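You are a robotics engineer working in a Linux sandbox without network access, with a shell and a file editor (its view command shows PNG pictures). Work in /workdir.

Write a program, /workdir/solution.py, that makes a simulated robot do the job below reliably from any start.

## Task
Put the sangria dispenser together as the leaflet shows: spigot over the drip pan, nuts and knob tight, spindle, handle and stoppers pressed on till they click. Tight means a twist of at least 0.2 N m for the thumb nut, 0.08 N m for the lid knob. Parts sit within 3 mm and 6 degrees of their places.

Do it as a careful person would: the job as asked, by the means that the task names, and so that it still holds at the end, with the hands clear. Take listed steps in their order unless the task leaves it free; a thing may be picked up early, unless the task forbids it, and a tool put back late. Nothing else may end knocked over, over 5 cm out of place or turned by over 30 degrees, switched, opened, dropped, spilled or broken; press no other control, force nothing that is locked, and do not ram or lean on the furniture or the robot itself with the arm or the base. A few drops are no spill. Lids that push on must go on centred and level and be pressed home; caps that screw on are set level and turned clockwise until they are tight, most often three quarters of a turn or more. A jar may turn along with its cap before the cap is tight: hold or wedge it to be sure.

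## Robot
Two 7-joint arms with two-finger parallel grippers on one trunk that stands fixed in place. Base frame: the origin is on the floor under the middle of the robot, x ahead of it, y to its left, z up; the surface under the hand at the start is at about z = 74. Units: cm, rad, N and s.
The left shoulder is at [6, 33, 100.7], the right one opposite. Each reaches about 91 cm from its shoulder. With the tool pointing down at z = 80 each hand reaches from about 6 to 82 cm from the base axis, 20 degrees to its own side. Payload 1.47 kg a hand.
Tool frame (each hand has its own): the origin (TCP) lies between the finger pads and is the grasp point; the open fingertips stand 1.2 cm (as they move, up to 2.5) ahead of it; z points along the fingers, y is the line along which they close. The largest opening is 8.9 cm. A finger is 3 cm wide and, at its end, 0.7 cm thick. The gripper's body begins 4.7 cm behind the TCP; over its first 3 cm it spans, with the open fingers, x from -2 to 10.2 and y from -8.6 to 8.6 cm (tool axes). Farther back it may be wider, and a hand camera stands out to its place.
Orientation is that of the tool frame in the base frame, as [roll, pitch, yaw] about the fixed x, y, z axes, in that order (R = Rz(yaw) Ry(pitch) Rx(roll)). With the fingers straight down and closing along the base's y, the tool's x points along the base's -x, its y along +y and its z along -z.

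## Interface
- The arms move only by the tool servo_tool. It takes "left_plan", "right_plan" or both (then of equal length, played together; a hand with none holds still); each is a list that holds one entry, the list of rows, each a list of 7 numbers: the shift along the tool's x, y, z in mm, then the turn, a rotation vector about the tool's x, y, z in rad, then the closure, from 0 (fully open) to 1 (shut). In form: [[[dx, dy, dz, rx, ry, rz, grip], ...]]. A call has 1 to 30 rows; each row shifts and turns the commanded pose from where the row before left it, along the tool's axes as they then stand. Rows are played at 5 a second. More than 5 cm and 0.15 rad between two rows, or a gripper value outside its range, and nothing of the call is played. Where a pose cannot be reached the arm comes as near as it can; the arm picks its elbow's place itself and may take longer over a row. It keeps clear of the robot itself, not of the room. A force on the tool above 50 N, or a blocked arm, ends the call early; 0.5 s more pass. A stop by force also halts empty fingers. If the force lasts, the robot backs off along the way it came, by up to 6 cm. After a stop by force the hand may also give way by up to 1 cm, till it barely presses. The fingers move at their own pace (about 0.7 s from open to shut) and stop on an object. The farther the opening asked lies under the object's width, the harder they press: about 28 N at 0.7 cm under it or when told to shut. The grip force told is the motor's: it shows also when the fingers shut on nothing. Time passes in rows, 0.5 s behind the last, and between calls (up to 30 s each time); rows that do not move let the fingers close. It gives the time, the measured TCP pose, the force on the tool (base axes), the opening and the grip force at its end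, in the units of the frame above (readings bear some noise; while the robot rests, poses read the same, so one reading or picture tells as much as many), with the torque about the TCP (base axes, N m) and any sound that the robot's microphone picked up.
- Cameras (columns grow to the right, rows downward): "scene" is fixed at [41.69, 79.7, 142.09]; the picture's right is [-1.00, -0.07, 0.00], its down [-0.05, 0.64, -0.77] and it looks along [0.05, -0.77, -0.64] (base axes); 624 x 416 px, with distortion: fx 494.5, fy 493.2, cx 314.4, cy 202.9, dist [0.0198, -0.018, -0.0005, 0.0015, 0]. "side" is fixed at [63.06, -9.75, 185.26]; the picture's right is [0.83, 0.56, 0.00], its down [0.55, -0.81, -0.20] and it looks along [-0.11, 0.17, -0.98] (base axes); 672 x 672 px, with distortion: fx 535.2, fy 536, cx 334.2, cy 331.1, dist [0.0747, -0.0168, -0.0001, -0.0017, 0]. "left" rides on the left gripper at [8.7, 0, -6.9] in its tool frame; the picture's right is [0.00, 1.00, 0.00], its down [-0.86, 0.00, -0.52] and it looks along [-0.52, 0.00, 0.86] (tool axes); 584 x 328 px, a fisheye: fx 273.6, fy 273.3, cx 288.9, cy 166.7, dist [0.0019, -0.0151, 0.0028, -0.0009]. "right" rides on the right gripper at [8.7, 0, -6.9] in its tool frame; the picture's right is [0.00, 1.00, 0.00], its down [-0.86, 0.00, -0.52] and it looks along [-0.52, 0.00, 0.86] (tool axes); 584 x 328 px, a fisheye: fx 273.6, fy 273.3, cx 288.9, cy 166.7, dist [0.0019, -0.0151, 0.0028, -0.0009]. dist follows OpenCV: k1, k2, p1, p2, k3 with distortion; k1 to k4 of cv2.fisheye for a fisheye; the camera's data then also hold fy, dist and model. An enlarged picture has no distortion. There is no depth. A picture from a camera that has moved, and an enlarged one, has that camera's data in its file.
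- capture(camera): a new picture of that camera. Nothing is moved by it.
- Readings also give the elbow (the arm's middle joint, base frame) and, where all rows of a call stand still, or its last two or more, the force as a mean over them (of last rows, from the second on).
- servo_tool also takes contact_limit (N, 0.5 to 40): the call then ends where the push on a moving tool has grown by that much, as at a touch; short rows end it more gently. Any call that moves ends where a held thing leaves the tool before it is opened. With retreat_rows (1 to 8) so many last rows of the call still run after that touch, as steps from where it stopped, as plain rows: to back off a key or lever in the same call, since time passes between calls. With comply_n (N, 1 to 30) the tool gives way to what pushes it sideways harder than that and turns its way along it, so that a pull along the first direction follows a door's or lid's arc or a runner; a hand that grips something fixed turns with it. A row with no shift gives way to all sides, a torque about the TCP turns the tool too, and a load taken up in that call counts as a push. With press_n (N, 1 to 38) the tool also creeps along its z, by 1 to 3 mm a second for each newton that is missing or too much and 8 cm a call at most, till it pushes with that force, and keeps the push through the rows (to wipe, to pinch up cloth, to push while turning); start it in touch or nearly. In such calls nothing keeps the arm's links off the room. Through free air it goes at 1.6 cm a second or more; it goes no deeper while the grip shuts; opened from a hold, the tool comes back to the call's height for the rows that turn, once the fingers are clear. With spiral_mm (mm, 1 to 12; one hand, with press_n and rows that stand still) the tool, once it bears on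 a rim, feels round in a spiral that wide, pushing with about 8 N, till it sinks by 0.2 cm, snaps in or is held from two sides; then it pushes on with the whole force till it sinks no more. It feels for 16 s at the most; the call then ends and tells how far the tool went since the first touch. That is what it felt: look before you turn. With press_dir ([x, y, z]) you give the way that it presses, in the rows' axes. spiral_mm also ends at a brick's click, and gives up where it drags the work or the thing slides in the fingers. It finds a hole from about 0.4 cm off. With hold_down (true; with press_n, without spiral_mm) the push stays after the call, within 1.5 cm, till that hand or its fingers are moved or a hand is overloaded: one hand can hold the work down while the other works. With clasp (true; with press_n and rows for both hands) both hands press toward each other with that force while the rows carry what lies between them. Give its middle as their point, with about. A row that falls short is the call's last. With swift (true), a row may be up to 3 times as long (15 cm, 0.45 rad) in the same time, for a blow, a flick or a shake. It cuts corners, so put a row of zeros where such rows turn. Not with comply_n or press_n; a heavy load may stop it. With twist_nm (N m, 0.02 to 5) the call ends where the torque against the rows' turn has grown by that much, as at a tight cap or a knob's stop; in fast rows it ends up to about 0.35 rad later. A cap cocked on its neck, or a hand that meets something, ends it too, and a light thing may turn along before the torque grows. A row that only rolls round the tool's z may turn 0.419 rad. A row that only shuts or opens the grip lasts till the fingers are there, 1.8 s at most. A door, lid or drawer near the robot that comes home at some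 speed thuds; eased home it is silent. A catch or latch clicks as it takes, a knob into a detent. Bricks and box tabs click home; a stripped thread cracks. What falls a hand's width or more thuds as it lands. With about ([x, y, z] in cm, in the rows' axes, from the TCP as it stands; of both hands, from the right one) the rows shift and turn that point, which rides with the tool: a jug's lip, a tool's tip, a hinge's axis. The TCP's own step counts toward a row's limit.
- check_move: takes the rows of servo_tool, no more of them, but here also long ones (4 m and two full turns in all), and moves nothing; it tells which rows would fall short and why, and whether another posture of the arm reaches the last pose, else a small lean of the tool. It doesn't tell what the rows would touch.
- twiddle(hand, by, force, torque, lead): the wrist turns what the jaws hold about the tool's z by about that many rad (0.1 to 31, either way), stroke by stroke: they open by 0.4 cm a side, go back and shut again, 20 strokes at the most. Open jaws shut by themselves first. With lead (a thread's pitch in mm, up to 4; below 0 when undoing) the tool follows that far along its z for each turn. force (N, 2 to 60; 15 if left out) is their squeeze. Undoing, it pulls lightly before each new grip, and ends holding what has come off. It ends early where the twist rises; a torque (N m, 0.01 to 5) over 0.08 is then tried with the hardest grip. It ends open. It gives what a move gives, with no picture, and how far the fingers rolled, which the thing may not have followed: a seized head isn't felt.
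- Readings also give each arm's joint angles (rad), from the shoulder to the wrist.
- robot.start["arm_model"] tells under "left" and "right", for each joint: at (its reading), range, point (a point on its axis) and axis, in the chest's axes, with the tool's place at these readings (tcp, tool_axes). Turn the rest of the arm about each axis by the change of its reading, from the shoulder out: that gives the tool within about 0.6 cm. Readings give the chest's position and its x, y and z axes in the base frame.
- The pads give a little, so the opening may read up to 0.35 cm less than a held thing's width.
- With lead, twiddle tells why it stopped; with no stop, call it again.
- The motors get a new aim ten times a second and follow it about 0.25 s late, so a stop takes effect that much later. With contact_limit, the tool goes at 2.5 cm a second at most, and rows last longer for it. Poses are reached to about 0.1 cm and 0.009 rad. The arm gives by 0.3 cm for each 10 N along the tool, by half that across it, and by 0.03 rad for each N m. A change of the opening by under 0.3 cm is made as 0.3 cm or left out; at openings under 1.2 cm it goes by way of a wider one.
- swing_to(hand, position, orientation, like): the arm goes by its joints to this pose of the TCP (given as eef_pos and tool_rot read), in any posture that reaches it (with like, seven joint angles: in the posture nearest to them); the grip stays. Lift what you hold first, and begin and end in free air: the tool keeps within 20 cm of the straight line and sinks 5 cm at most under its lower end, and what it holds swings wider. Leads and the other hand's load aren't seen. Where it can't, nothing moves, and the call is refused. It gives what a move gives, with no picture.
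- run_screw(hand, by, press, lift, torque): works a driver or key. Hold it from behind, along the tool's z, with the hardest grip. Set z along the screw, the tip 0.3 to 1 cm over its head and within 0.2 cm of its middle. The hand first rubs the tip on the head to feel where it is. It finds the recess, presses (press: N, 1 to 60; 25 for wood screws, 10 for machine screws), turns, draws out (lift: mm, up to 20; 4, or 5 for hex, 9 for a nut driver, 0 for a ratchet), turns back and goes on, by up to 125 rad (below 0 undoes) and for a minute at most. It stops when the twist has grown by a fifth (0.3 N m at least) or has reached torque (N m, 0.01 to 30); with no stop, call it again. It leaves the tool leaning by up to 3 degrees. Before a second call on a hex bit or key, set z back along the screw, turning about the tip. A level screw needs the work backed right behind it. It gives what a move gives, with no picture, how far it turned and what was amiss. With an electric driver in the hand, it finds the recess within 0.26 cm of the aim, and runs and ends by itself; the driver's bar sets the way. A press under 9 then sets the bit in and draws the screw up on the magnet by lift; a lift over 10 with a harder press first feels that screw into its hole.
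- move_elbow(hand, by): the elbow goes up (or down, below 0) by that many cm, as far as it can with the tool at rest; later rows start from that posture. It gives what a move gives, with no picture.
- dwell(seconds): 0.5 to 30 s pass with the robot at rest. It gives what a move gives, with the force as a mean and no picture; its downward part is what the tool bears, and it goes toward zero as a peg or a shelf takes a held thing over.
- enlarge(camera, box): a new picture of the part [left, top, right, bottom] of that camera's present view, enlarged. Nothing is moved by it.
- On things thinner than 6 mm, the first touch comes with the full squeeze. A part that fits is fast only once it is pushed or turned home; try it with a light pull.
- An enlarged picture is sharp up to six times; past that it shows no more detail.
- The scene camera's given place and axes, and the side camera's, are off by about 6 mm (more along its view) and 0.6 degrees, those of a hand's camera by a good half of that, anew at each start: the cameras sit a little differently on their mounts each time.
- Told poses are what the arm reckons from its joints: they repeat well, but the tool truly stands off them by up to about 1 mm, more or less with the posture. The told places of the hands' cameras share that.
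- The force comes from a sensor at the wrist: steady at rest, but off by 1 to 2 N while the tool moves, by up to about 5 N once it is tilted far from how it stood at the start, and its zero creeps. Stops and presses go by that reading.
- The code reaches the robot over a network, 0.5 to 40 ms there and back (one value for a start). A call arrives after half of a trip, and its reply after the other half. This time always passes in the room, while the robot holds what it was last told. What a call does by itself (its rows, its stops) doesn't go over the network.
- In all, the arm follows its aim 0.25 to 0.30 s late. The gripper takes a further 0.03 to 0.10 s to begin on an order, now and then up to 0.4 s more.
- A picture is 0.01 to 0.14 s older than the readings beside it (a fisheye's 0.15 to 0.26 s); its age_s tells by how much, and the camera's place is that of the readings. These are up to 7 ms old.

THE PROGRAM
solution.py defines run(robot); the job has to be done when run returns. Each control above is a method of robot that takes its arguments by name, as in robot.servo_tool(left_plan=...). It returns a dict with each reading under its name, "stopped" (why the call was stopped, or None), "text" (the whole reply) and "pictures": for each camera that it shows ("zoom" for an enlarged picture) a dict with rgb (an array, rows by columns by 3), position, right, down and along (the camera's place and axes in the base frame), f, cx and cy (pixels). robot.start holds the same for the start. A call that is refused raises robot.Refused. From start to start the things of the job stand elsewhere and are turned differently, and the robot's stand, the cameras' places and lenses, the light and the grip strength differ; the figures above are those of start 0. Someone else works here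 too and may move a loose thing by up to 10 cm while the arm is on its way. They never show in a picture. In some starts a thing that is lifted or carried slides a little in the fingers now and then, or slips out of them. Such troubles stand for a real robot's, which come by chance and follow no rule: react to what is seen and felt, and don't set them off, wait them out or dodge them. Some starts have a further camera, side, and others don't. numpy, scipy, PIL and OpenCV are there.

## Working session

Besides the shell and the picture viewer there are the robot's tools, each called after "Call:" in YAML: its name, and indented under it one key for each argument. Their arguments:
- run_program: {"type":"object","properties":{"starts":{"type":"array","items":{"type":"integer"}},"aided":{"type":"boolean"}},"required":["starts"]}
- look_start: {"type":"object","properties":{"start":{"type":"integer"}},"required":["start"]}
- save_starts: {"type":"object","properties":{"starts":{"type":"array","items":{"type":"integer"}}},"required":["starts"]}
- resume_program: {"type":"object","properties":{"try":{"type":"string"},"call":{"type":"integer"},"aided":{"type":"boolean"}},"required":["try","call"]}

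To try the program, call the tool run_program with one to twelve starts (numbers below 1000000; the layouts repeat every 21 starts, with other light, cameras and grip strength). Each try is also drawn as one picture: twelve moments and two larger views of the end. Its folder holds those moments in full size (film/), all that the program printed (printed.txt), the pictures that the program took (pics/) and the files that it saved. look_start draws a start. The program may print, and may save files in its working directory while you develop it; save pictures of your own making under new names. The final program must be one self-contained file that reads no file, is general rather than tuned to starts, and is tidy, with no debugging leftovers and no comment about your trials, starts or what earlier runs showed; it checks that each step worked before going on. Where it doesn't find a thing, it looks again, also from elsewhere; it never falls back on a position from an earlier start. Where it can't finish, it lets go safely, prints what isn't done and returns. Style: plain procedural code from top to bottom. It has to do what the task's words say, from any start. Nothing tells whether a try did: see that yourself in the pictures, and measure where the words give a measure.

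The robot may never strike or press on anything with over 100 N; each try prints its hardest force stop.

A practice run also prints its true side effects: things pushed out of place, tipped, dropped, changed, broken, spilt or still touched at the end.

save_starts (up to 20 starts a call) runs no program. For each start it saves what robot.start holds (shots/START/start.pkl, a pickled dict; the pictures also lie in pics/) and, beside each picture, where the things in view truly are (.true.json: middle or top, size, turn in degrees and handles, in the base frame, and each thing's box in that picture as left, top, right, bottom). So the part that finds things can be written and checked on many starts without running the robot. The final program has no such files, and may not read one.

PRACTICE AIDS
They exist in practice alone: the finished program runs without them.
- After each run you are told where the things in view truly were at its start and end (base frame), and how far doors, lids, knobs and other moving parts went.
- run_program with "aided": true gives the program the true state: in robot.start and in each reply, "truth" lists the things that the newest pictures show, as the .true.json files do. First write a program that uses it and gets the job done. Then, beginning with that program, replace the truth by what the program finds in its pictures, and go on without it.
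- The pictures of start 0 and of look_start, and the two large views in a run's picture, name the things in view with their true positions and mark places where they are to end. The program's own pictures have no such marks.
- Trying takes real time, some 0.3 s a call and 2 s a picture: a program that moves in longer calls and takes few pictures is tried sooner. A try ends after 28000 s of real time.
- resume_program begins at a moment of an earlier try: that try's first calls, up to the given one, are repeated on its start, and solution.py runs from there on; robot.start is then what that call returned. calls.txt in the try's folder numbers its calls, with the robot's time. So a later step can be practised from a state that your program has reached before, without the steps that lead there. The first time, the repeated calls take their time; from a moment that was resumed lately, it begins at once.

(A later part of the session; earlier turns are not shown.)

```bash
cd /workdir; cat src/g_survey.py; cat src/c_parts.py
```

```text
# ---------------------------------------------------------------- knowing where things are

LOOSE = ["shelf", "lid", "basket", "leg", "leg", "leg", "leg", "blue stopper", "red stopper", "ice tube", "pan",
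         "nut", "nut", "nut", "nut", "knob", "grate", "handle", "jar", "spindle"]


def named(kind):
    return [part for part in state["parts"] if part["kind"] == kind]


def table_area(point=None, reach=0.0):
    """The table's top, or its part around a point, as (x0, x1, y0, y1)."""
    middle = state["table"][0]["pose"][:2, 3]
    low, high = middle - [32.3, 41.4], middle + [27, 41.4]
    if point is not None:
        low, high = np.clip(point[:2] - reach, low, high - 1), np.clip(point[:2] + reach, low + 1, high)
    return np.array([low[0], high[0], low[1], high[1]])


def overview(aside=0):
    """Views of the whole table, from high above it."""
    views = []
    for x, lean in ((46, 0.1), (55, 0.6)):
        for hand, y in zip(HANDS, (22 + aside, -22 + aside)):
            travel(hand, solve(hand, shifted(pointing(0, lean), [x, y, 118]))[0][0], alone=False)
            call("dwell", seconds=0.5)
            views += [snap(hand, [left, 0, left + 250, 250]) for left in (55, 275)]
    return views


def find_fixture(kind, views, area):
    found = search(kind, views, state["parts"], area)
    if not found:
        raise Trouble(f"the {kind} is not to be seen")
    return new_part(kind, found[0][1])


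def survey(aside):
    """Finds the table and the base, fits the cameras' mounts on the base, then finds the loose parts."""
    floor = (np.eye(4), slab(0, TABLE, 300, 300))
    state.update(parts=[], table=[], reserved=[], room=[floor, (np.eye(4), slab(TABLE, TABLE + 17, 300, 300))])
    views = overview(aside)
    state["table"] = [find_fixture("table", views, np.array([40, 85, -25, 25]))]
    table = state["table"][0]["pose"]
    for kind in ("leaflet", "base"):
        state["parts"].append(find_fixture(kind, views, table_area()))
    base = named("base")[0]
    poses = []
    for hand in HANDS:
        views += look_around(base["pose"][:3, 3] + 3 * UP, 12, 4, [hand], [base])
        fitted = dict(base)
        if np.median(calibrate(hand, fitted, [view for view in views if view["hand"] == hand])) > 0.15:
            raise Trouble(f"the {hand} camera's views of the base do not agree")
        poses.append(fitted["pose"])
        log("calib", hand, fitted["pose"][:3, 3], yaw_of(fitted["pose"]), state[hand]["mount"])  # DEV
    base["pose"] = frame((*np.mean(poses, axis=0)[:2, 3], TABLE), (0, 0, yaw_of(sum(poses))))
    doubtful = []
    for kind in LOOSE:
        found = search(kind, views, known_parts(), table_area())
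        part = new_part(kind, found[0][1] if found else np.eye(4))
        part["lost"] = not found or found[0][0] < 0.2
        log("found", kind, [(np.round(f[1][:2, 3], 1).tolist(), round(float(f[0]), 2), round(f[2], 2)) for f in found[:3]])  # DEV
        state["parts"].append(part)
        if part["lost"] or found[0][0] < 0.45 or abs(part["pose"][2, 2]) < 0.9:
            doubtful.append(part)
    state["room"] = [floor, (table, slab(0, 150, 20, 300, x=53))]
    state["room"] += [(table, slab(0, high, 33, 50, y=side * far)) for side in (-1, 1) for high, far in ((3.5, 97), (10, 103))]
    for part in doubtful:
        locate(part, views)


def find_parts():
    """Surveys the table, and again from elsewhere if something is not found."""
    for aside in (0, 7):
        try:
            return survey(aside)
        except Trouble as trouble:
            print(f"Looking again: {trouble}.")
            for hand in HANDS:
                state[hand]["mount"] = np.zeros(6)
                park(hand)
    return survey(-7)


def possible_rests(kind, area):
    """The ways in which a part may have come to rest within an area: on the table, or on a flat part."""
    near = [part for part in known_parts() if part["kind"] in FLAT
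            and np.linalg.norm(np.clip(part["pose"][:2, 3], area[0::2], area[1::2]) - part["pose"][:2, 3]) < extent(part)[1]]
    heights = {0.0} | {round(part["pose"][2, 3] + FLAT[part["kind"]] - TABLE, 1) for part in near}
    return [shifted(rest, height * UP) for height in sorted(heights) for rest in rests_of(kind)]


def evidence(part, quality, views, others):
    """How strongly some views speak for a pose: by the edges that they show, and against by those they don't."""
    return (quality - 0.4) * sum(len(shown_edges([part], view, others)[0])
                                 * np.linalg.norm((camera(view) - part["pose"])[:3, 3]) for view in views)


def mouth_up(part, views):
    """Whether the top of a tube is its open end. The other end is a plain disc, with no step inside its rim."""
    votes = 0.0
    for view in views:
        for end in (1, -1):
            rings = apply(part["pose"], [at_height(outline(disc(0, 0, radius)), length_of(part["kind"]) * (end > 0))
                                         for radius in (1.5, 2.03)])
            facing = end * part["pose"][:3, 2] @ unit(camera(view)[:3, 3] - rings[0, 0])
            step = np.median(np.abs(np.diff(sample(view["log"], project(view, rings)).mean(2), axis=0)))
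            votes += end * facing * (facing > 0.15) * np.clip(step / 0.2 - 1, -1, 1)
    return votes >= 0


def recognise(part, views, area, rests):
    """Notes the pose of a part if some close views show it within an area. Tells whether they do."""
    kind, others, best = part["kind"], known_parts(*family(part)), 0
    part["lost"] = True
    for merit, pose, quality in search(kind, views, others, area, rests, close=True)[:6] if views else []:
        if pose[2, 2] < 0.9 and extent(part)[1] > 4:
            free = fit([new_part(kind, pose)], views, others, [0.4, 0.4, 0.6, 0.1, 0.1, 0.05])
            pose, quality = free if free[1] > quality + 0.04 else (pose, quality)
            pose = shifted(pose, max(TABLE - lowest([new_part(kind, pose)]), 0) * UP)
        if len(family(part)) > 1:
            members = [new_part(member["kind"], pose @ inverse(part["pose"]) @ member["pose"]) for member in family(part)]
            whole, better = fit(members, views, others, loose_spread(part, 0.3))
            if better > quality > 0:
                pose, quality, merit = whole, better, merit * better / quality
        weight = evidence(new_part(kind, pose), quality, views, others)
        log("match", kind, pose[:3, 3], pose[:3, 2], round(float(merit), 2), round(quality, 2), round(weight / 25))  # DEV
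        if merit > 0.25 and quality > 0.42 and weight > best:
            fold = KINDS[kind]["fold"] or 1
            poses = [pose @ spin(2 * np.pi * i / fold) for i in range(fold)]
            move_part(part, max(poses, key=lambda pose: pose[:3, 0] @ part["pose"][:3, 0]))
            part["lost"], best = False, weight
    if not part["lost"] and kind in ("ice tube", "basket") and len(rests) > 1 and not mouth_up(part, views):
        move_part(part, part["pose"] @ inverted(length_of(kind)))
    log("confirm", kind, not part["lost"], part["pose"][:3, 3], part["pose"][:3, 2])  # DEV
    return not part["lost"]


def confirm(part, pose, rests=None):
    """Looks closely at a likely place of a part. Tells whether it is there."""
    middle, radius = extent(new_part(part["kind"], pose))
    part["lost"] = True
    state["parts"].append(new_part(part["kind"], pose))
    try:
        views = look_around(middle, radius + 3, 2 if rests else 3, seen=state["parts"][-1:])
    finally:
        state["parts"].pop()
    area = table_area(middle, 4 if abs(pose[2, 2]) > 0.9 else max(4, radius))
    return recognise(part, views, area, rests or possible_rests(part["kind"], area))


def locate(part, views=None):
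    """Finds a loose part: in the views at hand or around its last place, then anywhere on the table."""
    kind, last = part["kind"], extent(part)[0]
    part["lost"] = True
    tried = []
    for attempt in range(3):
        area, rests = table_area(), None
        if attempt == 0 and views:
            shown, rests = views, rests_of(kind)[:1]
        elif attempt == 0:
            shown, area = look_around(np.r_[last[:2], TABLE + 2], 16, 3), table_area(last, 16)
        elif attempt == 1:
            shown = overview()
        else:
            shown = [view for x in np.linspace(*area[:2], 5)[1::2] for y in np.linspace(*area[2:], 7)[1::2]
                     for view in look_around(np.array([x, y, TABLE]), 20, 1)]
        found = search(kind, shown, known_parts(*family(part)), area, rests or possible_rests(kind, area)) if shown else []
        log("search", kind, attempt, [(np.round(f[1][:3, 3], 1).tolist(), round(f[1][2, 2], 1), round(float(f[0]), 2), round(f[2], 2)) for f in found[:4]])  # DEV
        count = len(tried) + 3
        for _, pose, _ in found:
            middle = extent(new_part(kind, pose))[0]
            if len(tried) < count and all(np.linalg.norm(middle - place) > 3 for place in tried):
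                if confirm(part, pose, rests):
                    return
                tried.append(middle)
    raise Trouble(f"the {kind} is not to be found")


# ---------------------------------------------------------------- the parts' shapes

def disc(low, high, radius, hole=0.0, x=0.0, y=0.0, flare=0.0):
    """An upright cylinder, with a hole along its axis or widening upward by flare."""
    return [x, y, low, high, radius, radius, radius, hole, flare]


def slab(low, high, half_x, half_y, corner=0.0, hole=0.0, x=0.0, y=0.0):
    return [x, y, low, high, half_x, half_y, corner, hole, 0.0]


def lying(length, height, slope=0.0):
    """The rest of a part on its side: its origin at a height, its axis rising by slope."""
    return frame((-length / 2, 0, height), (0, np.pi / 2 - slope, 0))


def inverted(height):
    return frame((0, 0, height), (0, np.pi, 0))


STANDING = np.eye(4)
CORNERS = [(6.6, 6.6), (6.6, -6.6), (-6.6, 6.6), (-6.6, -6.6)]
STAND_X = -3.75
SPIGOT_X = 10.5
FLAT = dict(base=1.8, shelf=1.4, lid=1.8)  # the heights of the tops on which a dropped part may stay
FAINT = dict(knob=0.8, jar=0.88, nut=0.9, spindle=0.9)  # how well their edges show, against other parts'
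TUBE_RESTS = [STANDING, lying(12.2, 2.2), lying(12.2, 2.17, 0.16)]
STOPPER_RESTS = [STANDING, lying(1.88, 1.56, 0.49), lying(1.88, 2.2), inverted(1.88)]

# Each kind has its origin at the middle of its underside. solids are opaque and show their edges,
# marks only show their top edges, and bulk is only kept clear of. fold is its symmetry about z
# (0: round), and rests are the ways it may lie on the table, the usual one first.
KINDS = {
    "table": dict(solids=[], marks=[slab(-0.2, 0, 32.3, 41.4)], colour="pale", fold=2, sway=0.15),
    "leaflet": dict(solids=[slab(-0.3, 0, 14.85, 21, x=14.85)], bulk=[slab(-12, 0, 15.5, 21.3, x=14.3)],
                    marks=[slab(0, 0, 4.3, 4, x=x, y=y) for x in (4.9, 13.5, 22.1) for y in (-16, -8, 0, 8, 16)],
                    colour=None, fold=1, sway=0.04, rests=[frame((0, 0, 0.75), (0, -1.178, 0))]),
    "base": dict(solids=[slab(0, 1.8, 12.25, 8.5)] + [disc(1.8, 14.2, 0.4, x=STAND_X + x, y=y) for x, y in CORNERS],
                 marks=[slab(0, 1.8, 2.9, 5.12, x=8.05)], colour="grey", fold=1),
    "shelf": dict(solids=[slab(0, 1.4, 8.5, 8.5, hole=5.6)],
                  marks=[disc(0, 1.4, 0.47, x=x, y=y) for x, y in CORNERS], colour="wood", fold=4),
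    "lid": dict(solids=[disc(0, 0.8, 5.5), disc(0.8, 1.8, 6.33), disc(1.8, 2.95, 0.4)], colour="wood", fold=0),
    "basket": dict(solids=[disc(0, 12.2, 2.2, 1.9)], colour="red", fold=0, rests=TUBE_RESTS),
    "leg": dict(solids=[disc(0, 9.5, 1.3, 0.52)], colour="wood", fold=0,
                rests=[STANDING, lying(9.5, 1.3), lying(9.5, 1.28, 0.2)]),
    "blue stopper": dict(solids=[disc(0, 0.8, 1.77), disc(0.8, 1.88, 2.2)], colour="blue", fold=0, rests=STOPPER_RESTS),
    "red stopper": dict(solids=[disc(0, 0.8, 1.77), disc(0.8, 1.88, 2.2)], colour="red", fold=0, rests=STOPPER_RESTS),
    "ice tube": dict(solids=[disc(0, 12.2, 2.2, 1.9)], colour="steel", fold=0, rests=TUBE_RESTS),
    "pan": dict(solids=[slab(0.3, 1.6, 2.8, 5.0, 0.6)], marks=[slab(0, 1.6, 2.55, 4.75, 0.35)],
                bulk=[slab(0, 0.3, 2.6, 4.8, 0.4)], colour="black", fold=2),
    "nut": dict(solids=[disc(0, 0.42, 0.8, 0.41), disc(0.42, 1.34, 1.38, 0.44)], colour="brass", fold=0,
                rests=[STANDING, lying(1.34, 1.38), inverted(1.34)]),
    "knob": dict(solids=[disc(0, 1.85, 1.07), disc(1.85, 2.85, 1.58)], colour="black", fold=0,
                 rests=[STANDING, lying(2.85, 1.03, 0.27), inverted(2.85)]),
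    "grate": dict(solids=[slab(0, 1.6, 2.4, 4.6)],
                  marks=[slab(0, 1.6, 2.1, 0.405, y=1.1125 * (i - 3.5)) for i in range(8)], colour="steel", fold=2),
    "handle": dict(solids=[disc(0, 1.03, 0.88), disc(1.03, 3.65, 0.9, flare=0.16)], colour="black", fold=0,
                   rests=[lying(3.65, 0.88, 0.05), STANDING, inverted(3.65)]),
    "jar": dict(solids=[disc(2.4, 4.46, 1.4, 0.86, x=SPIGOT_X), disc(4.46, 4.6, 1.4, 1.0, x=SPIGOT_X, flare=-0.14)],
                marks=[disc(0, 16, 6.2), disc(0, 16, 5.7), disc(0, 0.8, 6.2), slab(0, 3.4, 1.2, 0.8, x=8.0)]
                + [disc(0, 2.05, r, y=y) for r in (2.3, 2.55) for y in (-2.75, 2.75)],
                bulk=[disc(0.8, 16, 6.2, 5.7), disc(0, 2.05, 5.5), slab(2.2, 4.6, 1.5, 1.0, x=7.6),
                      disc(0.8, 2.4, 0.7, x=SPIGOT_X)], colour=None, fold=1),
    "spindle": dict(solids=[disc(0, 1.8, 0.8), disc(1.8, 2.63, 1.2), disc(2.63, 3.6, 0.24)], colour="steel", fold=0,
                    rests=[lying(3.6, 0.72, 0.25), STANDING]),
}


def outline(shape, radius=None):
    """The corners of a shape's section, counterclockwise; with radius, those of its hole."""
    x, y, _, _, half_x, half_y, corner = shape[:7]
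    if radius:
        half_x = half_y = corner = radius
    angle = (np.linspace(0, 1, 13) + np.arange(4)[:, None]) * np.pi / 2
    middles = np.array([[1, 1], [-1, 1], [-1, -1], [1, -1]]) * [half_x - corner, half_y - corner] + [x, y]
    return (middles[:, None] + corner * np.stack([np.cos(angle), np.sin(angle)], -1)).reshape(-1, 2)


def at_height(points, z):
    return np.column_stack([points, np.full(len(points), z)])


def along(corners, spacing):
    """Evenly spaced points on a line through corners, and its direction at each."""
    steps = np.diff(corners, axis=0)
    run = np.r_[0, np.cumsum(np.linalg.norm(steps, axis=1))]
    count = max(2, int(run[-1] / spacing))
    marks = (np.arange(count) + 0.5) / count * run[-1]
    index = np.searchsorted(run, marks) - 1
    return corners[index] + unit(steps[index]) * (marks - run[index])[:, None], unit(steps[index])


def rims(shape):
    """The lower and the upper outline of a solid."""
    return at_height(outline(shape), shape[2]), at_height(outline(shape, shape[8] and shape[4] + shape[8]), shape[3])


def edges(kind, eye, spacing):
    """Points on the edges that a part may show to an eye, and their directions, in its own frame."""
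    loops = [rims(shape)[1] for shape in KINDS[kind].get("marks", [])]
    lines = []
    for shape in KINDS[kind]["solids"]:
        low, high = rims(shape)
        loops += [low, high] + ([at_height(outline(shape, shape[7]), shape[3])] if shape[7] else [])
        bearing = np.angle((low[:, :2] - eye[:2]) @ [1, 1j] / ((shape[:2] - eye[:2]) @ [1, 1j] + 1e-9))
        if np.ptp(bearing) < 2.5:
            lines += [np.array([low[i], high[i]]) for i in (bearing.argmin(), bearing.argmax())]
    pieces = [along(line, spacing) for line in lines + [np.vstack([loop, loop[:1]]) for loop in loops]]
    return np.vstack([p[0] for p in pieces]), np.vstack([p[1] for p in pieces])


def rests_of(kind):
    return KINDS[kind].get("rests", [STANDING])


def length_of(kind):
    return KINDS[kind]["solids"][-1][3]


def new_part(kind, pose):
    return dict(kind=kind, pose=pose, on=None, at=np.eye(4), lost=False, judged=False, awkward=False)


def solids_of(parts, keys=("solids", "bulk")):
    """The shapes of some parts, each with the pose that it stands in."""
    return [(part["pose"], shape) for part in parts for key in keys for shape in KINDS[part["kind"]].get(key, [])]


def extent(part):
    """The middle of a part and the radius of a ball around it."""
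    shapes = solids_of([part]) or solids_of([part], ["marks"])
    points = apply(part["pose"], np.vstack([rim for _, shape in shapes for rim in rims(shape)]))
    middle = (points.min(0) + points.max(0)) / 2
    return middle, np.linalg.norm(points - middle, axis=1).max()


def distance(points, solids, within=5.0):
    """How far each point is from the nearest solid (below 0: inside it), up to within."""
    flat = np.reshape(points, (-1, 3))
    nearest = np.full(len(flat), within)
    bounds = flat.min(0, initial=1e9), flat.max(0, initial=-1e9)
    for pose, (x, y, low, high, half_x, half_y, corner, hole, flare) in solids:
        middle = pose[:3] @ [x, y, (low + high) / 2, 1]
        size = np.abs(pose[:3, :3]) @ [half_x, half_y, (high - low) / 2] + within
        if (middle + size < bounds[0]).any() or (middle - size > bounds[1]).any():
            continue
        local = (flat - middle) @ pose[:3, :3]
        near = np.flatnonzero((np.abs(local) < np.array([half_x, half_y, (high - low) / 2]) + within).all(1))
        u, v, w = local[near].T
        a, b = np.abs(u) - half_x + corner, np.abs(v) - half_y + corner
        side = np.hypot(np.maximum(a, 0), np.maximum(b, 0)) + np.minimum(np.maximum(a, b), 0) - corner
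        if flare:
            side -= flare * np.clip(0.5 + w / (high - low), 0, 1)
        w = np.abs(w) - (high - low) / 2
        if hole:
            side = np.maximum(side, hole - np.hypot(u, v))
        gap = np.hypot(np.maximum(side, 0), np.maximum(w, 0)) + np.minimum(np.maximum(side, w), 0)
        nearest[near] = np.minimum(nearest[near], gap)
    return nearest.reshape(np.shape(points)[:-1])
```

```bash
cd /workdir; awk -F'[/ ]' '$2>=590 && $2<=1045' runs/029_start67/log.txt | sed -E 's/([0-9]\.[0-9]{2})[0-9]/\1/g; s/ +/ /g; s/-0\. /0 /g; s/ 0\. / 0 /g; s/-?0\.00/0/g; s/\[ /[/g; s/ \]/]/g' | grep -v " False \[" | cut -c1-170 | head -150
```

```text
955/591 wall True 0.70 [2.3 0.1 -0.2]
964/600 refit base 0.72 True [0.03 0 0] [0 0 0]
964/600 refit pan 0.84 True [-0.07 -0.03 -0.03] [0 0 0]
964/600 check pan 0.84 -0.03 0
970/606 refit pan 0.75 True [-0.04 -0.10 0] [0 0 0]
970/606 refit grate 0.98 True [-0.04 0.05 -0.04] [0 0 0]
970/606 check grate 0.98 -0.04 0
970/606 STEP 12 jar cpu 95 21:05:51
970/606 JOB jar -> base left cost 0.53 tilt 0 lean 0 [68.73 18.78 74.] [56.37 -4.81 85.9]
980/612 refit jar 0.60 True [-0.13 -0.23 0] [0 0 0]
987/616 take jar left False 0.53 0.60 [-0.01 0.05 0.04]
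996/622 refit jar 0.64 True [0.03 0.39 0.32] [0 0 0.]
996/622 slid [-0.14 0.24 0.66] sight [0.38 0.35 -0.85]
996/623 refit base 0.61 True [0.29 0.33 0] [0 0 0]
1004/629 sink jar [-0.03 -0.24 1.38] [0 0. -1.6]
1019/631 sink jar [-0.46 -0.59 0.68] [0.3 0.1 -1.9]
1038/633 sink jar [-0.72 -0.45 0.76] [2.2 -2.9 -1.9]
1040/637 refit jar 0.61 True [0.20 0.38 -0.42] [0 0 0.]
1040/637 slid [-0.03 0.12 0.13] sight [0.35 0.38 -0.85]
1040/638 refit base 0.61 True [-0.01 0.01 0] [0 0 0]
1048/644 sink jar [-0.43 -0.37 1.37] [-1.5 1.6 -2.4]
1056/646 sink jar [-0.83 -0.67 0.91] [0.8 0 -2.5]
1075/648 sink jar [-0.58 -0.33 0.86] [1.7 -0.8 -1.9]
1078/652 refit jar 0.61 True [0.19 0.24 -0.37] [0 0 0.]
1078/652 slid [0.01 0.05 0.06] sight [0.36 0.37 -0.85]
1078/653 refit base 0.63 True [0.01 -0.03 0] [0 0 0]
1085/659 sink jar [-0.12 -0.04 1.53] [-1.9 1.8 0.3]
1104/661 sink jar [-0.48 -0.14 0.98] [1. -1.2 -3.4]
1122/663 sink jar [-0.25 -0.11 0.98] [-0.4 -0.5 -1.3]
1124/664 TROUBLE the jar does not go into its place
1129/669 refit jar 0.53 True [-0.06 0.10 -0.44] [0 0 0.]
1129/669 slid [0.01 0.01 -0.31] sight [-0.31 0.40 -0.85]
1136/674 sink jar [0.07 0.06 0.47] [0.7 0.1 -2.]
1152/686 search jar 0 [([68.6, 19.0, 74.0], np.float64(1.0), 0.33, 0.42)]
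1164/695 match jar [68.43 18.68 74.] [0 0 1.] 0.41 0.52 517
1164/695 confirm jar True [68.43 18.68 74.] [0 0 1.]
1164/695 JOB jar -> base left cost 0.54 tilt 0 lean 0 [68.43 18.68 74.] [56.66 -4.49 85.9]
1172/700 refit jar 0.63 True [0.38 0.41 0] [0 0. -0.]
1178/704 take jar left False 0.53 0.60 [0 0.06 0]
1186/710 refit jar 0.66 True [0.15 0.31 0.32] [0 0 0.]
1186/710 slid [-0.02 0.31 0.64] sight [0.47 0.11 -0.87]
1186/711 refit base 0.58 True [0.09 -0.13 0] [0. 0 0]
1194/717 sink jar [-0.14 -0.12 1.44] [-0.5 0.2 -2.7]
1198/719 sink jar [-0.28 -0.09 0.74] [0.8 -0.3 -1.6]
1217/721 sink jar [-0.17 -0.10 0.78] [-2.6 0.6 0.1]
1220/725 refit jar 0.63 True [0.08 0.06 -0.33] [0 0. -0.]
1220/725 slid [0 0.03 -0.21] sight [0.48 0.12 -0.86]
1220/726 refit base 0.58 True [-0.02 0.01 0] [0 0. 0]
1227/732 sink jar [-0.13 0 1.16] [-1.3 0.4 -2.4]
1247/734 sink jar [-0.04 0.14 0.49] [-0.1 -0.1 -1.3]
1266/736 sink jar [-0.06 0.08 0.50] [0.9 0.2 -1.]
1268/740 refit jar 0.66 True [0.04 -0.12 -0.13] [0 0 0.]
1268/740 slid [0.03 -0.15 -0.06] sight [0.47 0.11 -0.87]
1268/741 refit base 0.59 True [0.01 -0.03 0] [0 0 0]
1277/747 sink jar [-0.02 0 0.48] [0.4 -0.1 -2.9]
1296/749 sink jar [-0.12 0 0.53] [1. -0.8 -2.]
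1315/751 sink jar [-0.21 -0.17 0.50] [0.7 0.1 -1.2]
1317/752 TROUBLE the jar does not go into its place
1322/757 refit jar 0.50 True [-0.04 0.18 0] [0 0 -0.]
1322/757 slid [0 0.02 0.17] sight [-0.11 0.47 -0.87]
1327/761 sink jar [-0.01 -0.03 0.50] [0.7 0.3 -2.2]
1345/773 search jar 0 [([68.8, 19.5, 74.0], np.float64(1.0), 0.35, 0.44), ([69.4, 20.7, 74.0], np.float64(1.0), 0.2, 0.27), ([69.4, 20.8, 74.0], np.float64(1.0), 0.2, 0.2
1364/783 match jar [68.98 19.60 74.] [0. 0 1.] 0.41 0.51 456
1364/783 match jar [68.50 18.03 74.] [0 0 1.] 0.22 0.29 -463
1364/783 confirm jar True [68.98 19.60 74.] [0. 0 1.]
1364/783 JOB jar -> base left cost 0.57 tilt 0 lean 0 [68.98 19.60 74.] [56.75 -4.63 85.9]
1374/788 refit jar 0.41 True [-0.38 -0.46 0] [0 0. 0]
1374/788 refit jar 0.60 True [0.28 -0.57 0] [0 0. 0]
1380/791 take jar left False 0.53 0.60 [0.04 0.04 0]
1388/797 refit jar 0.69 True [-0.25 0.20 0.27] [0 0 -0.]
1388/797 slid [-0.19 0.36 0.38] sight [-0.60 -0.29 -0.74]
1388/798 refit base 0.58 True [-0.78 0 0] [0 0. 0]
1396/801 sink jar [0 -0.01 0.41] [1. 0.2 -2.2]
1414/803 sink jar [0.07 0.08 0.46] [-2.7 1.3 1.2]
1433/805 sink jar [0.13 -0.08 0.34] [-0.1 1.7 -0.1]
1437/811 refit base 0.65 True [0.03 -0.06 0] [0 0 0]
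1437/811 refit jar 0.70 True [0.06 -0.12 0.21] [0 0 0.01]
1437/811 check jar 0.70 0.21 0.01
1437/811 STEP 13 spindle cpu 123 21:33:06
1437/811 JOB spindle -> jar right cost 1.37 tilt 0 lean 0.75 [73.39 -39.98 74.72] [45.51 -4.84 88.7]
1447/818 refit jar 0.40 True [0.26 -0.09 0] [0 0. 0]
1455/823 refit spindle 0.66 True [0.01 0.03 0] [0 0 0.02]
1464/829 take spindle right False 2.35 2.40 [-0.03 -0.05 0]
1474/835 refit spindle 0.66 True [0.30 -0.16 -0.17] [0 0 0.]
1474/835 slid [0.08 0.06 -0.07] sight [0.70 -0.66 -0.26]
1474/836 refit jar 0.66 True [0.23 -0.19 0] [0 0 0.02]
1479/839 sink spindle [0 0.02 1.74] [1.4 -0.6 0.6]
1484/843 sink spindle [0.07 -0.09 1.67] [1.9 -0.3 0.5]
1487/846 sink spindle [0.14 -0.03 1.72] [1.7 -0.4 0.4]
1493/849 sink spindle [0.14 -0.23 0.17] [1.5 -0.5 1.]
1496/854 refit jar 0.67 True [0.05 -0.13 0] [0 0 0]
1496/854 refit spindle 0.77 True [0 0 0.08] [0 0 0.]
1496/854 check spindle 0.77 0.08 0
1525/867 press spindle [0.04 0.06 0.01] [1.1 0.8 -0.2] 1 0
1531/870 STEP 14 handle cpu 127 21:36:55
1531/870 JOB handle -> jar left cost 1.48 tilt 0 lean 0.75 [71.80 -2.49 74.88] [45.95 -5.31 91.33]
1538/877 refit jar 0.67 True [-0.42 -0.04 0] [0 0 0.01]
1545/882 refit handle 0.62 True [0.32 0.04 0] [0 0 0]
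1553/887 take handle left False 2.08 1.95 [-0.03 0.03 -0.01]
1564/894 refit handle 0.63 True [-0.04 0 -0.21] [0. 0 0.]
1564/894 slid [-0.01 0.01 -0.23] sight [0.86 0.49 -0.05]
1564/895 refit jar 0.35 True [0.06 -0.11 0] [0 0 -0.]
1568/898 sink handle [0.02 -0.02 1.42] [-0.2 -0.2 0.3]
1573/903 sink handle [-0.10 -0.07 1.41] [-0.4 0.1 0.2]
1578/908 sink handle [-0.05 0.05 1.43] [-0.5 -0.1 0]
1580/911 sink handle [0.16 0.15 1.44] [-0.1 0.1 -0.1]
1585/916 sink handle [-0.43 -0.22 1.32] [-1.5 -0.6 0.1]
1590/921 sink handle [-0.22 -0.23 1.40] [-0.5 0 0.2]
1594/926 sink handle [-0.37 -0.04 1.4] [-0.3 0.1 0.1]
1599/931 sink handle [-0.40 -0.43 1.26] [-0.5 0.3 -0.8]
1604/936 sink handle [-0.54 -0.41 0.51] [-0.2 0.2 0.1]
1608/941 refit jar 0.37 True [0.09 -0.15 0] [0. 0 0.]
1608/941 refit handle 0.43 True [0.08 -0.18 -0.32] [0 0. -0.]
1608/941 check handle 0.43 -0.32 0
1634/952 press handle [0.03 -0.10 -1.95] [0.6 0.6 -0.1] 1 1
1643/957 press handle [-0.03 -0.04 -1.96] [0.9 0.6 0] 1 1
1652/962 press handle [0 0 -1.93] [1. 0.4 -0.3] 1 1
1666/972 refit jar 0.70 True [0.38 0.30 0] [0 0 -0.01]
1666/972 refit handle 0.45 True [-0.27 -0.04 -1.15] [0 0 0.]
1666/972 check handle 0.45 -1.15 0
1666/972 TROUBLE the handle does not click
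1672/978 refit jar 0.74 True [0 0.03 0] [0 0 0]
1672/978 refit handle 0.45 True [-0.23 0.08 -1.36] [0 0 -0.]
1672/978 check handle 0.45 -1.36 0
1684/988 search handle 0 [([36.5, -11.6, 77.7], np.float64(-1.0), 0.29, 0.41), ([34.7, -13.3, 74.9], np.float64(0.0), 0.28, 0.48), ([37.0, -9.6, 74.9], np.float64(0.0), 0
1696/997 match handle [34.68 -12.60 74.88] [0.74 0.67 0.05] 0.34 0.46 51
1696/997 match handle [36.19 -11.10 77.65] [0 0 -1.] 0.30 0.28 -100
1696/997 match handle [38.59 -10.35 74.88] [-0.83 -0.54 0.05] 0.24 0.29 -95
1696/997 match handle [34.97 -12.57 77.65] [0 0 -1.] 0.24 0.27 -100
1696/997 match handle [35.78 -11.77 74.] [0 0 1.] 0.23 0.26 -85
1696/997 confirm handle True [34.68 -12.60 74.88] [0.74 0.67 0.05]
1696/997 JOB handle -> None left cost 4.18 tilt 0 lean 0.15 [34.68 -12.60 74.88] [50.03 13.23 74.88]
1703/1001 refit handle 0.63 True [0.09 -0.12 0] [0 0 0]
1714/1007 take handle left False 0.0 1.95 [0 -0.03 0]
1716/1009 TROUBLE the fingers missed the handle
1726/1018 search handle 0 [([35.4, -11.8, 74.0], np.float64(1.0), 0.37, 0.41), ([35.6, -11.9, 77.6], np.float64(-1.0), 0.35, 0.46), ([34.8, -13.3, 74.9], np.float64(0.0),
1737/1027 match handle [34.68 -12.59 74.88] [0.73 0.67 0.05] 0.37 0.51 85
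1737/1027 match handle [35.85 -11.69 77.65] [0 0 -1.] 0.26 0.28 -100
1737/1027 match handle [37.83 -9.36 74.88] [-0.65 -0.75 0.05] 0.25 0.32 -66
1737/1027 match handle [35.54 -11.68 74.] [0 0 1.] 0.23 0.26 -89
1737/1027 match handle [34.94 -12.62 77.65] [0 0 -1.] 0.21 0.27 -105
1737/1027 match handle [34.97 -9.64 74.88] [0.71 -0.69 0.05] 0.20 0.26 -112
1737/1027 confirm handle True [34.68 -12.59 74.88] [0.73 0.67 0.05]
1737/1027 JOB handle -> None left cost 4.18 tilt 0 lean 0.15 [34.68 -12.59 74.88] [50.03 13.23 74.88]
1746/1032 refit handle 0.64 True [0.08 -0.12 0] [0 0 0]
1757/1038 take handle left False 0.0 1.95 [-0.05 0.01 -0.01]
1759/1040 TROUBLE the fingers missed the handle
```

```bash
cd /workdir; cat tmp/v2.py; cat dev/mock.py | head -80; ls runs/029_start67 | head -50; ls runs/029_start67/pics | awk -F_ '$1>=985 && $1<=1010' | head -40
```

```text
exec(open('dev/mock.py').read())
# v2.py size run:call ...
S=int(sys.argv[1]);ims=[]
for a in sys.argv[2:]:
    r,n,c=a.split(':');sh=shots(f'runs/{r}_start{n}');ks=sorted(k for k in sh if k<=int(c.rstrip('-')));k=ks[-1-c.count('-')]
    im=cv2.imread(sh[k][0]);im=(255*(im/255.)**0.7).astype(np.uint8);im=cv2.resize(im,(S,S),interpolation=cv2.INTER_AREA)
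    cv2.putText(im,f'{n}:{k}',(5,20),0,0.6,(0,255,255),2);ims.append(im)
sheet(ims,min(len(ims),1200//S))
exec(open('/workdir/dev/off.py').read())
def log(*a):
    if VERBOSE: print(*a)
def trace(*a): pass
def dump(*a): pass
VERBOSE=False
class Mock:
    class Refused(Exception): pass
    def __init__(s,n):
        s.start=pickle.load(open(f'/workdir/shots/{n%21%20}/start.pkl','rb'));s.r={k:v for k,v in s.start.items() if k!='pictures'};s.swings=0
    def put(s,h,q):
        T=links(h,q)[1];s.r[h+'_joint angles']=list(q);s.r[h+'_eef_pos']=list(T[:3,3]);s.r[h+'_tool_rot']=list(Rotation.from_matrix(T[:3,:3]).as_euler('xyz'))
    def swing_to(s,hand,position,orientation,like):
        s.r['clock']+=0.7+np.abs(np.array(like)-s.r[hand+'_joint angles']).max()/0.89;s.put(hand,np.array(like));s.swings+=1;return dict(s.r)
    def dwell(s,seconds): return dict(s.r)
def boot(n):
    robot=Mock(n);state.clear();state.update(robot=robot,read=dict(robot.start));read_arms(robot.start)
    for hand, y in zip(HANDS, (48, -48)):
        state[hand]["home"] = solve(hand, shifted(pointing(0, 0.1), [30, y, 114]))[0][0]
    return robot
def restore(f,n):
    robot=Mock(n);state.clear();state.update(pickle.load(open(f,'rb')));state['robot']=robot;robot.r=dict(state['read']);[p.setdefault('awkward',False) for p in state['parts']];return robot
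def shots(run):
    """call number -> view, from a run's trace"""
    out={};fs=sorted(glob.glob(run+'/pics/*_zoom.png'),key=lambda f:int(os.path.basename(f).split('_')[0]))
    n=sum(l.split()[2]=='enlar' for l in open(run+'/trace.txt'));fs=fs[-n:]
    for l in open(run+'/trace.txt'):
        t=l.split()
        if t[2]=='enlar':
            f=fs[len(out)]
            out[int(t[0])]=(f,'left' if t[3]=='l' else 'right',float(l.split(' w')[-1].split()[0]))
    return out
def confirms(run,kind):
    sh=shots(run);res=[]
    for l in open(run+'/log.txt'):
        if ' confirm '+kind in l:
            c=int(l.split()[0].split('/')[1]);res.append([loadv(*sh[k]) for k in sorted(k for k in sh if k<=c)[-2:]])
    return res
def crop(v,p,size=300,r=None,draw=True):
    m,rad=extent(p);c=project(v,m[None])[0];h=int((r or rad*1.25)*v['f']/np.linalg.norm(camera(v)[:3,3]-m));c=np.clip(c,h,583-h).astype(int)
    return overlay(v,[p] if draw else [],size/(2*h),[c[0]-h,c[1]-h,c[0]+h,c[1]+h])[:size,:size]
def runof(n): return f'runs/013_start{n}' if n in (0,1,3,6,7,8,9) else f'runs/018_start{n}' if n in (14,16,17,18,19) else f'runs/015_start{n}'
def survey_views(n,count=16):
    sh=shots(runof(n));return [loadv(*sh[k]) for k in sorted(sh)[:count]]
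calls.txt
end.pkl
film
film.png
log.txt
pics
printed.txt
s0.pkl
s1.pkl
s10.pkl
s11.pkl
s12.pkl
s13.pkl
s14.pkl
s2.pkl
s3.pkl
s4.pkl
s5.pkl
s6.pkl
s7.pkl
s8.pkl
s9.pkl
solution.py
t1009.pkl
t1040.pkl
t1069.pkl
t1099.pkl
t1127.pkl
t1158.pkl
t1189.pkl
t664.pkl
t752.pkl
t972.pkl
trace.txt
1000_zoom.json
1000_zoom.png
1001_zoom.json
1001_zoom.png
```

```bash
cd /workdir; export OMP_NUM_THREADS=1 OPENBLAS_NUM_THREADS=1; python tmp/v2.py 300 029:67:997- 029:67:997 029:67:1001 029:67:988 029:67:877- 029:67:877 029:67:894 029:67:895 029:67:941- 029:67:941 029:67:972- 029:67:972
```

```text
(no output)
```

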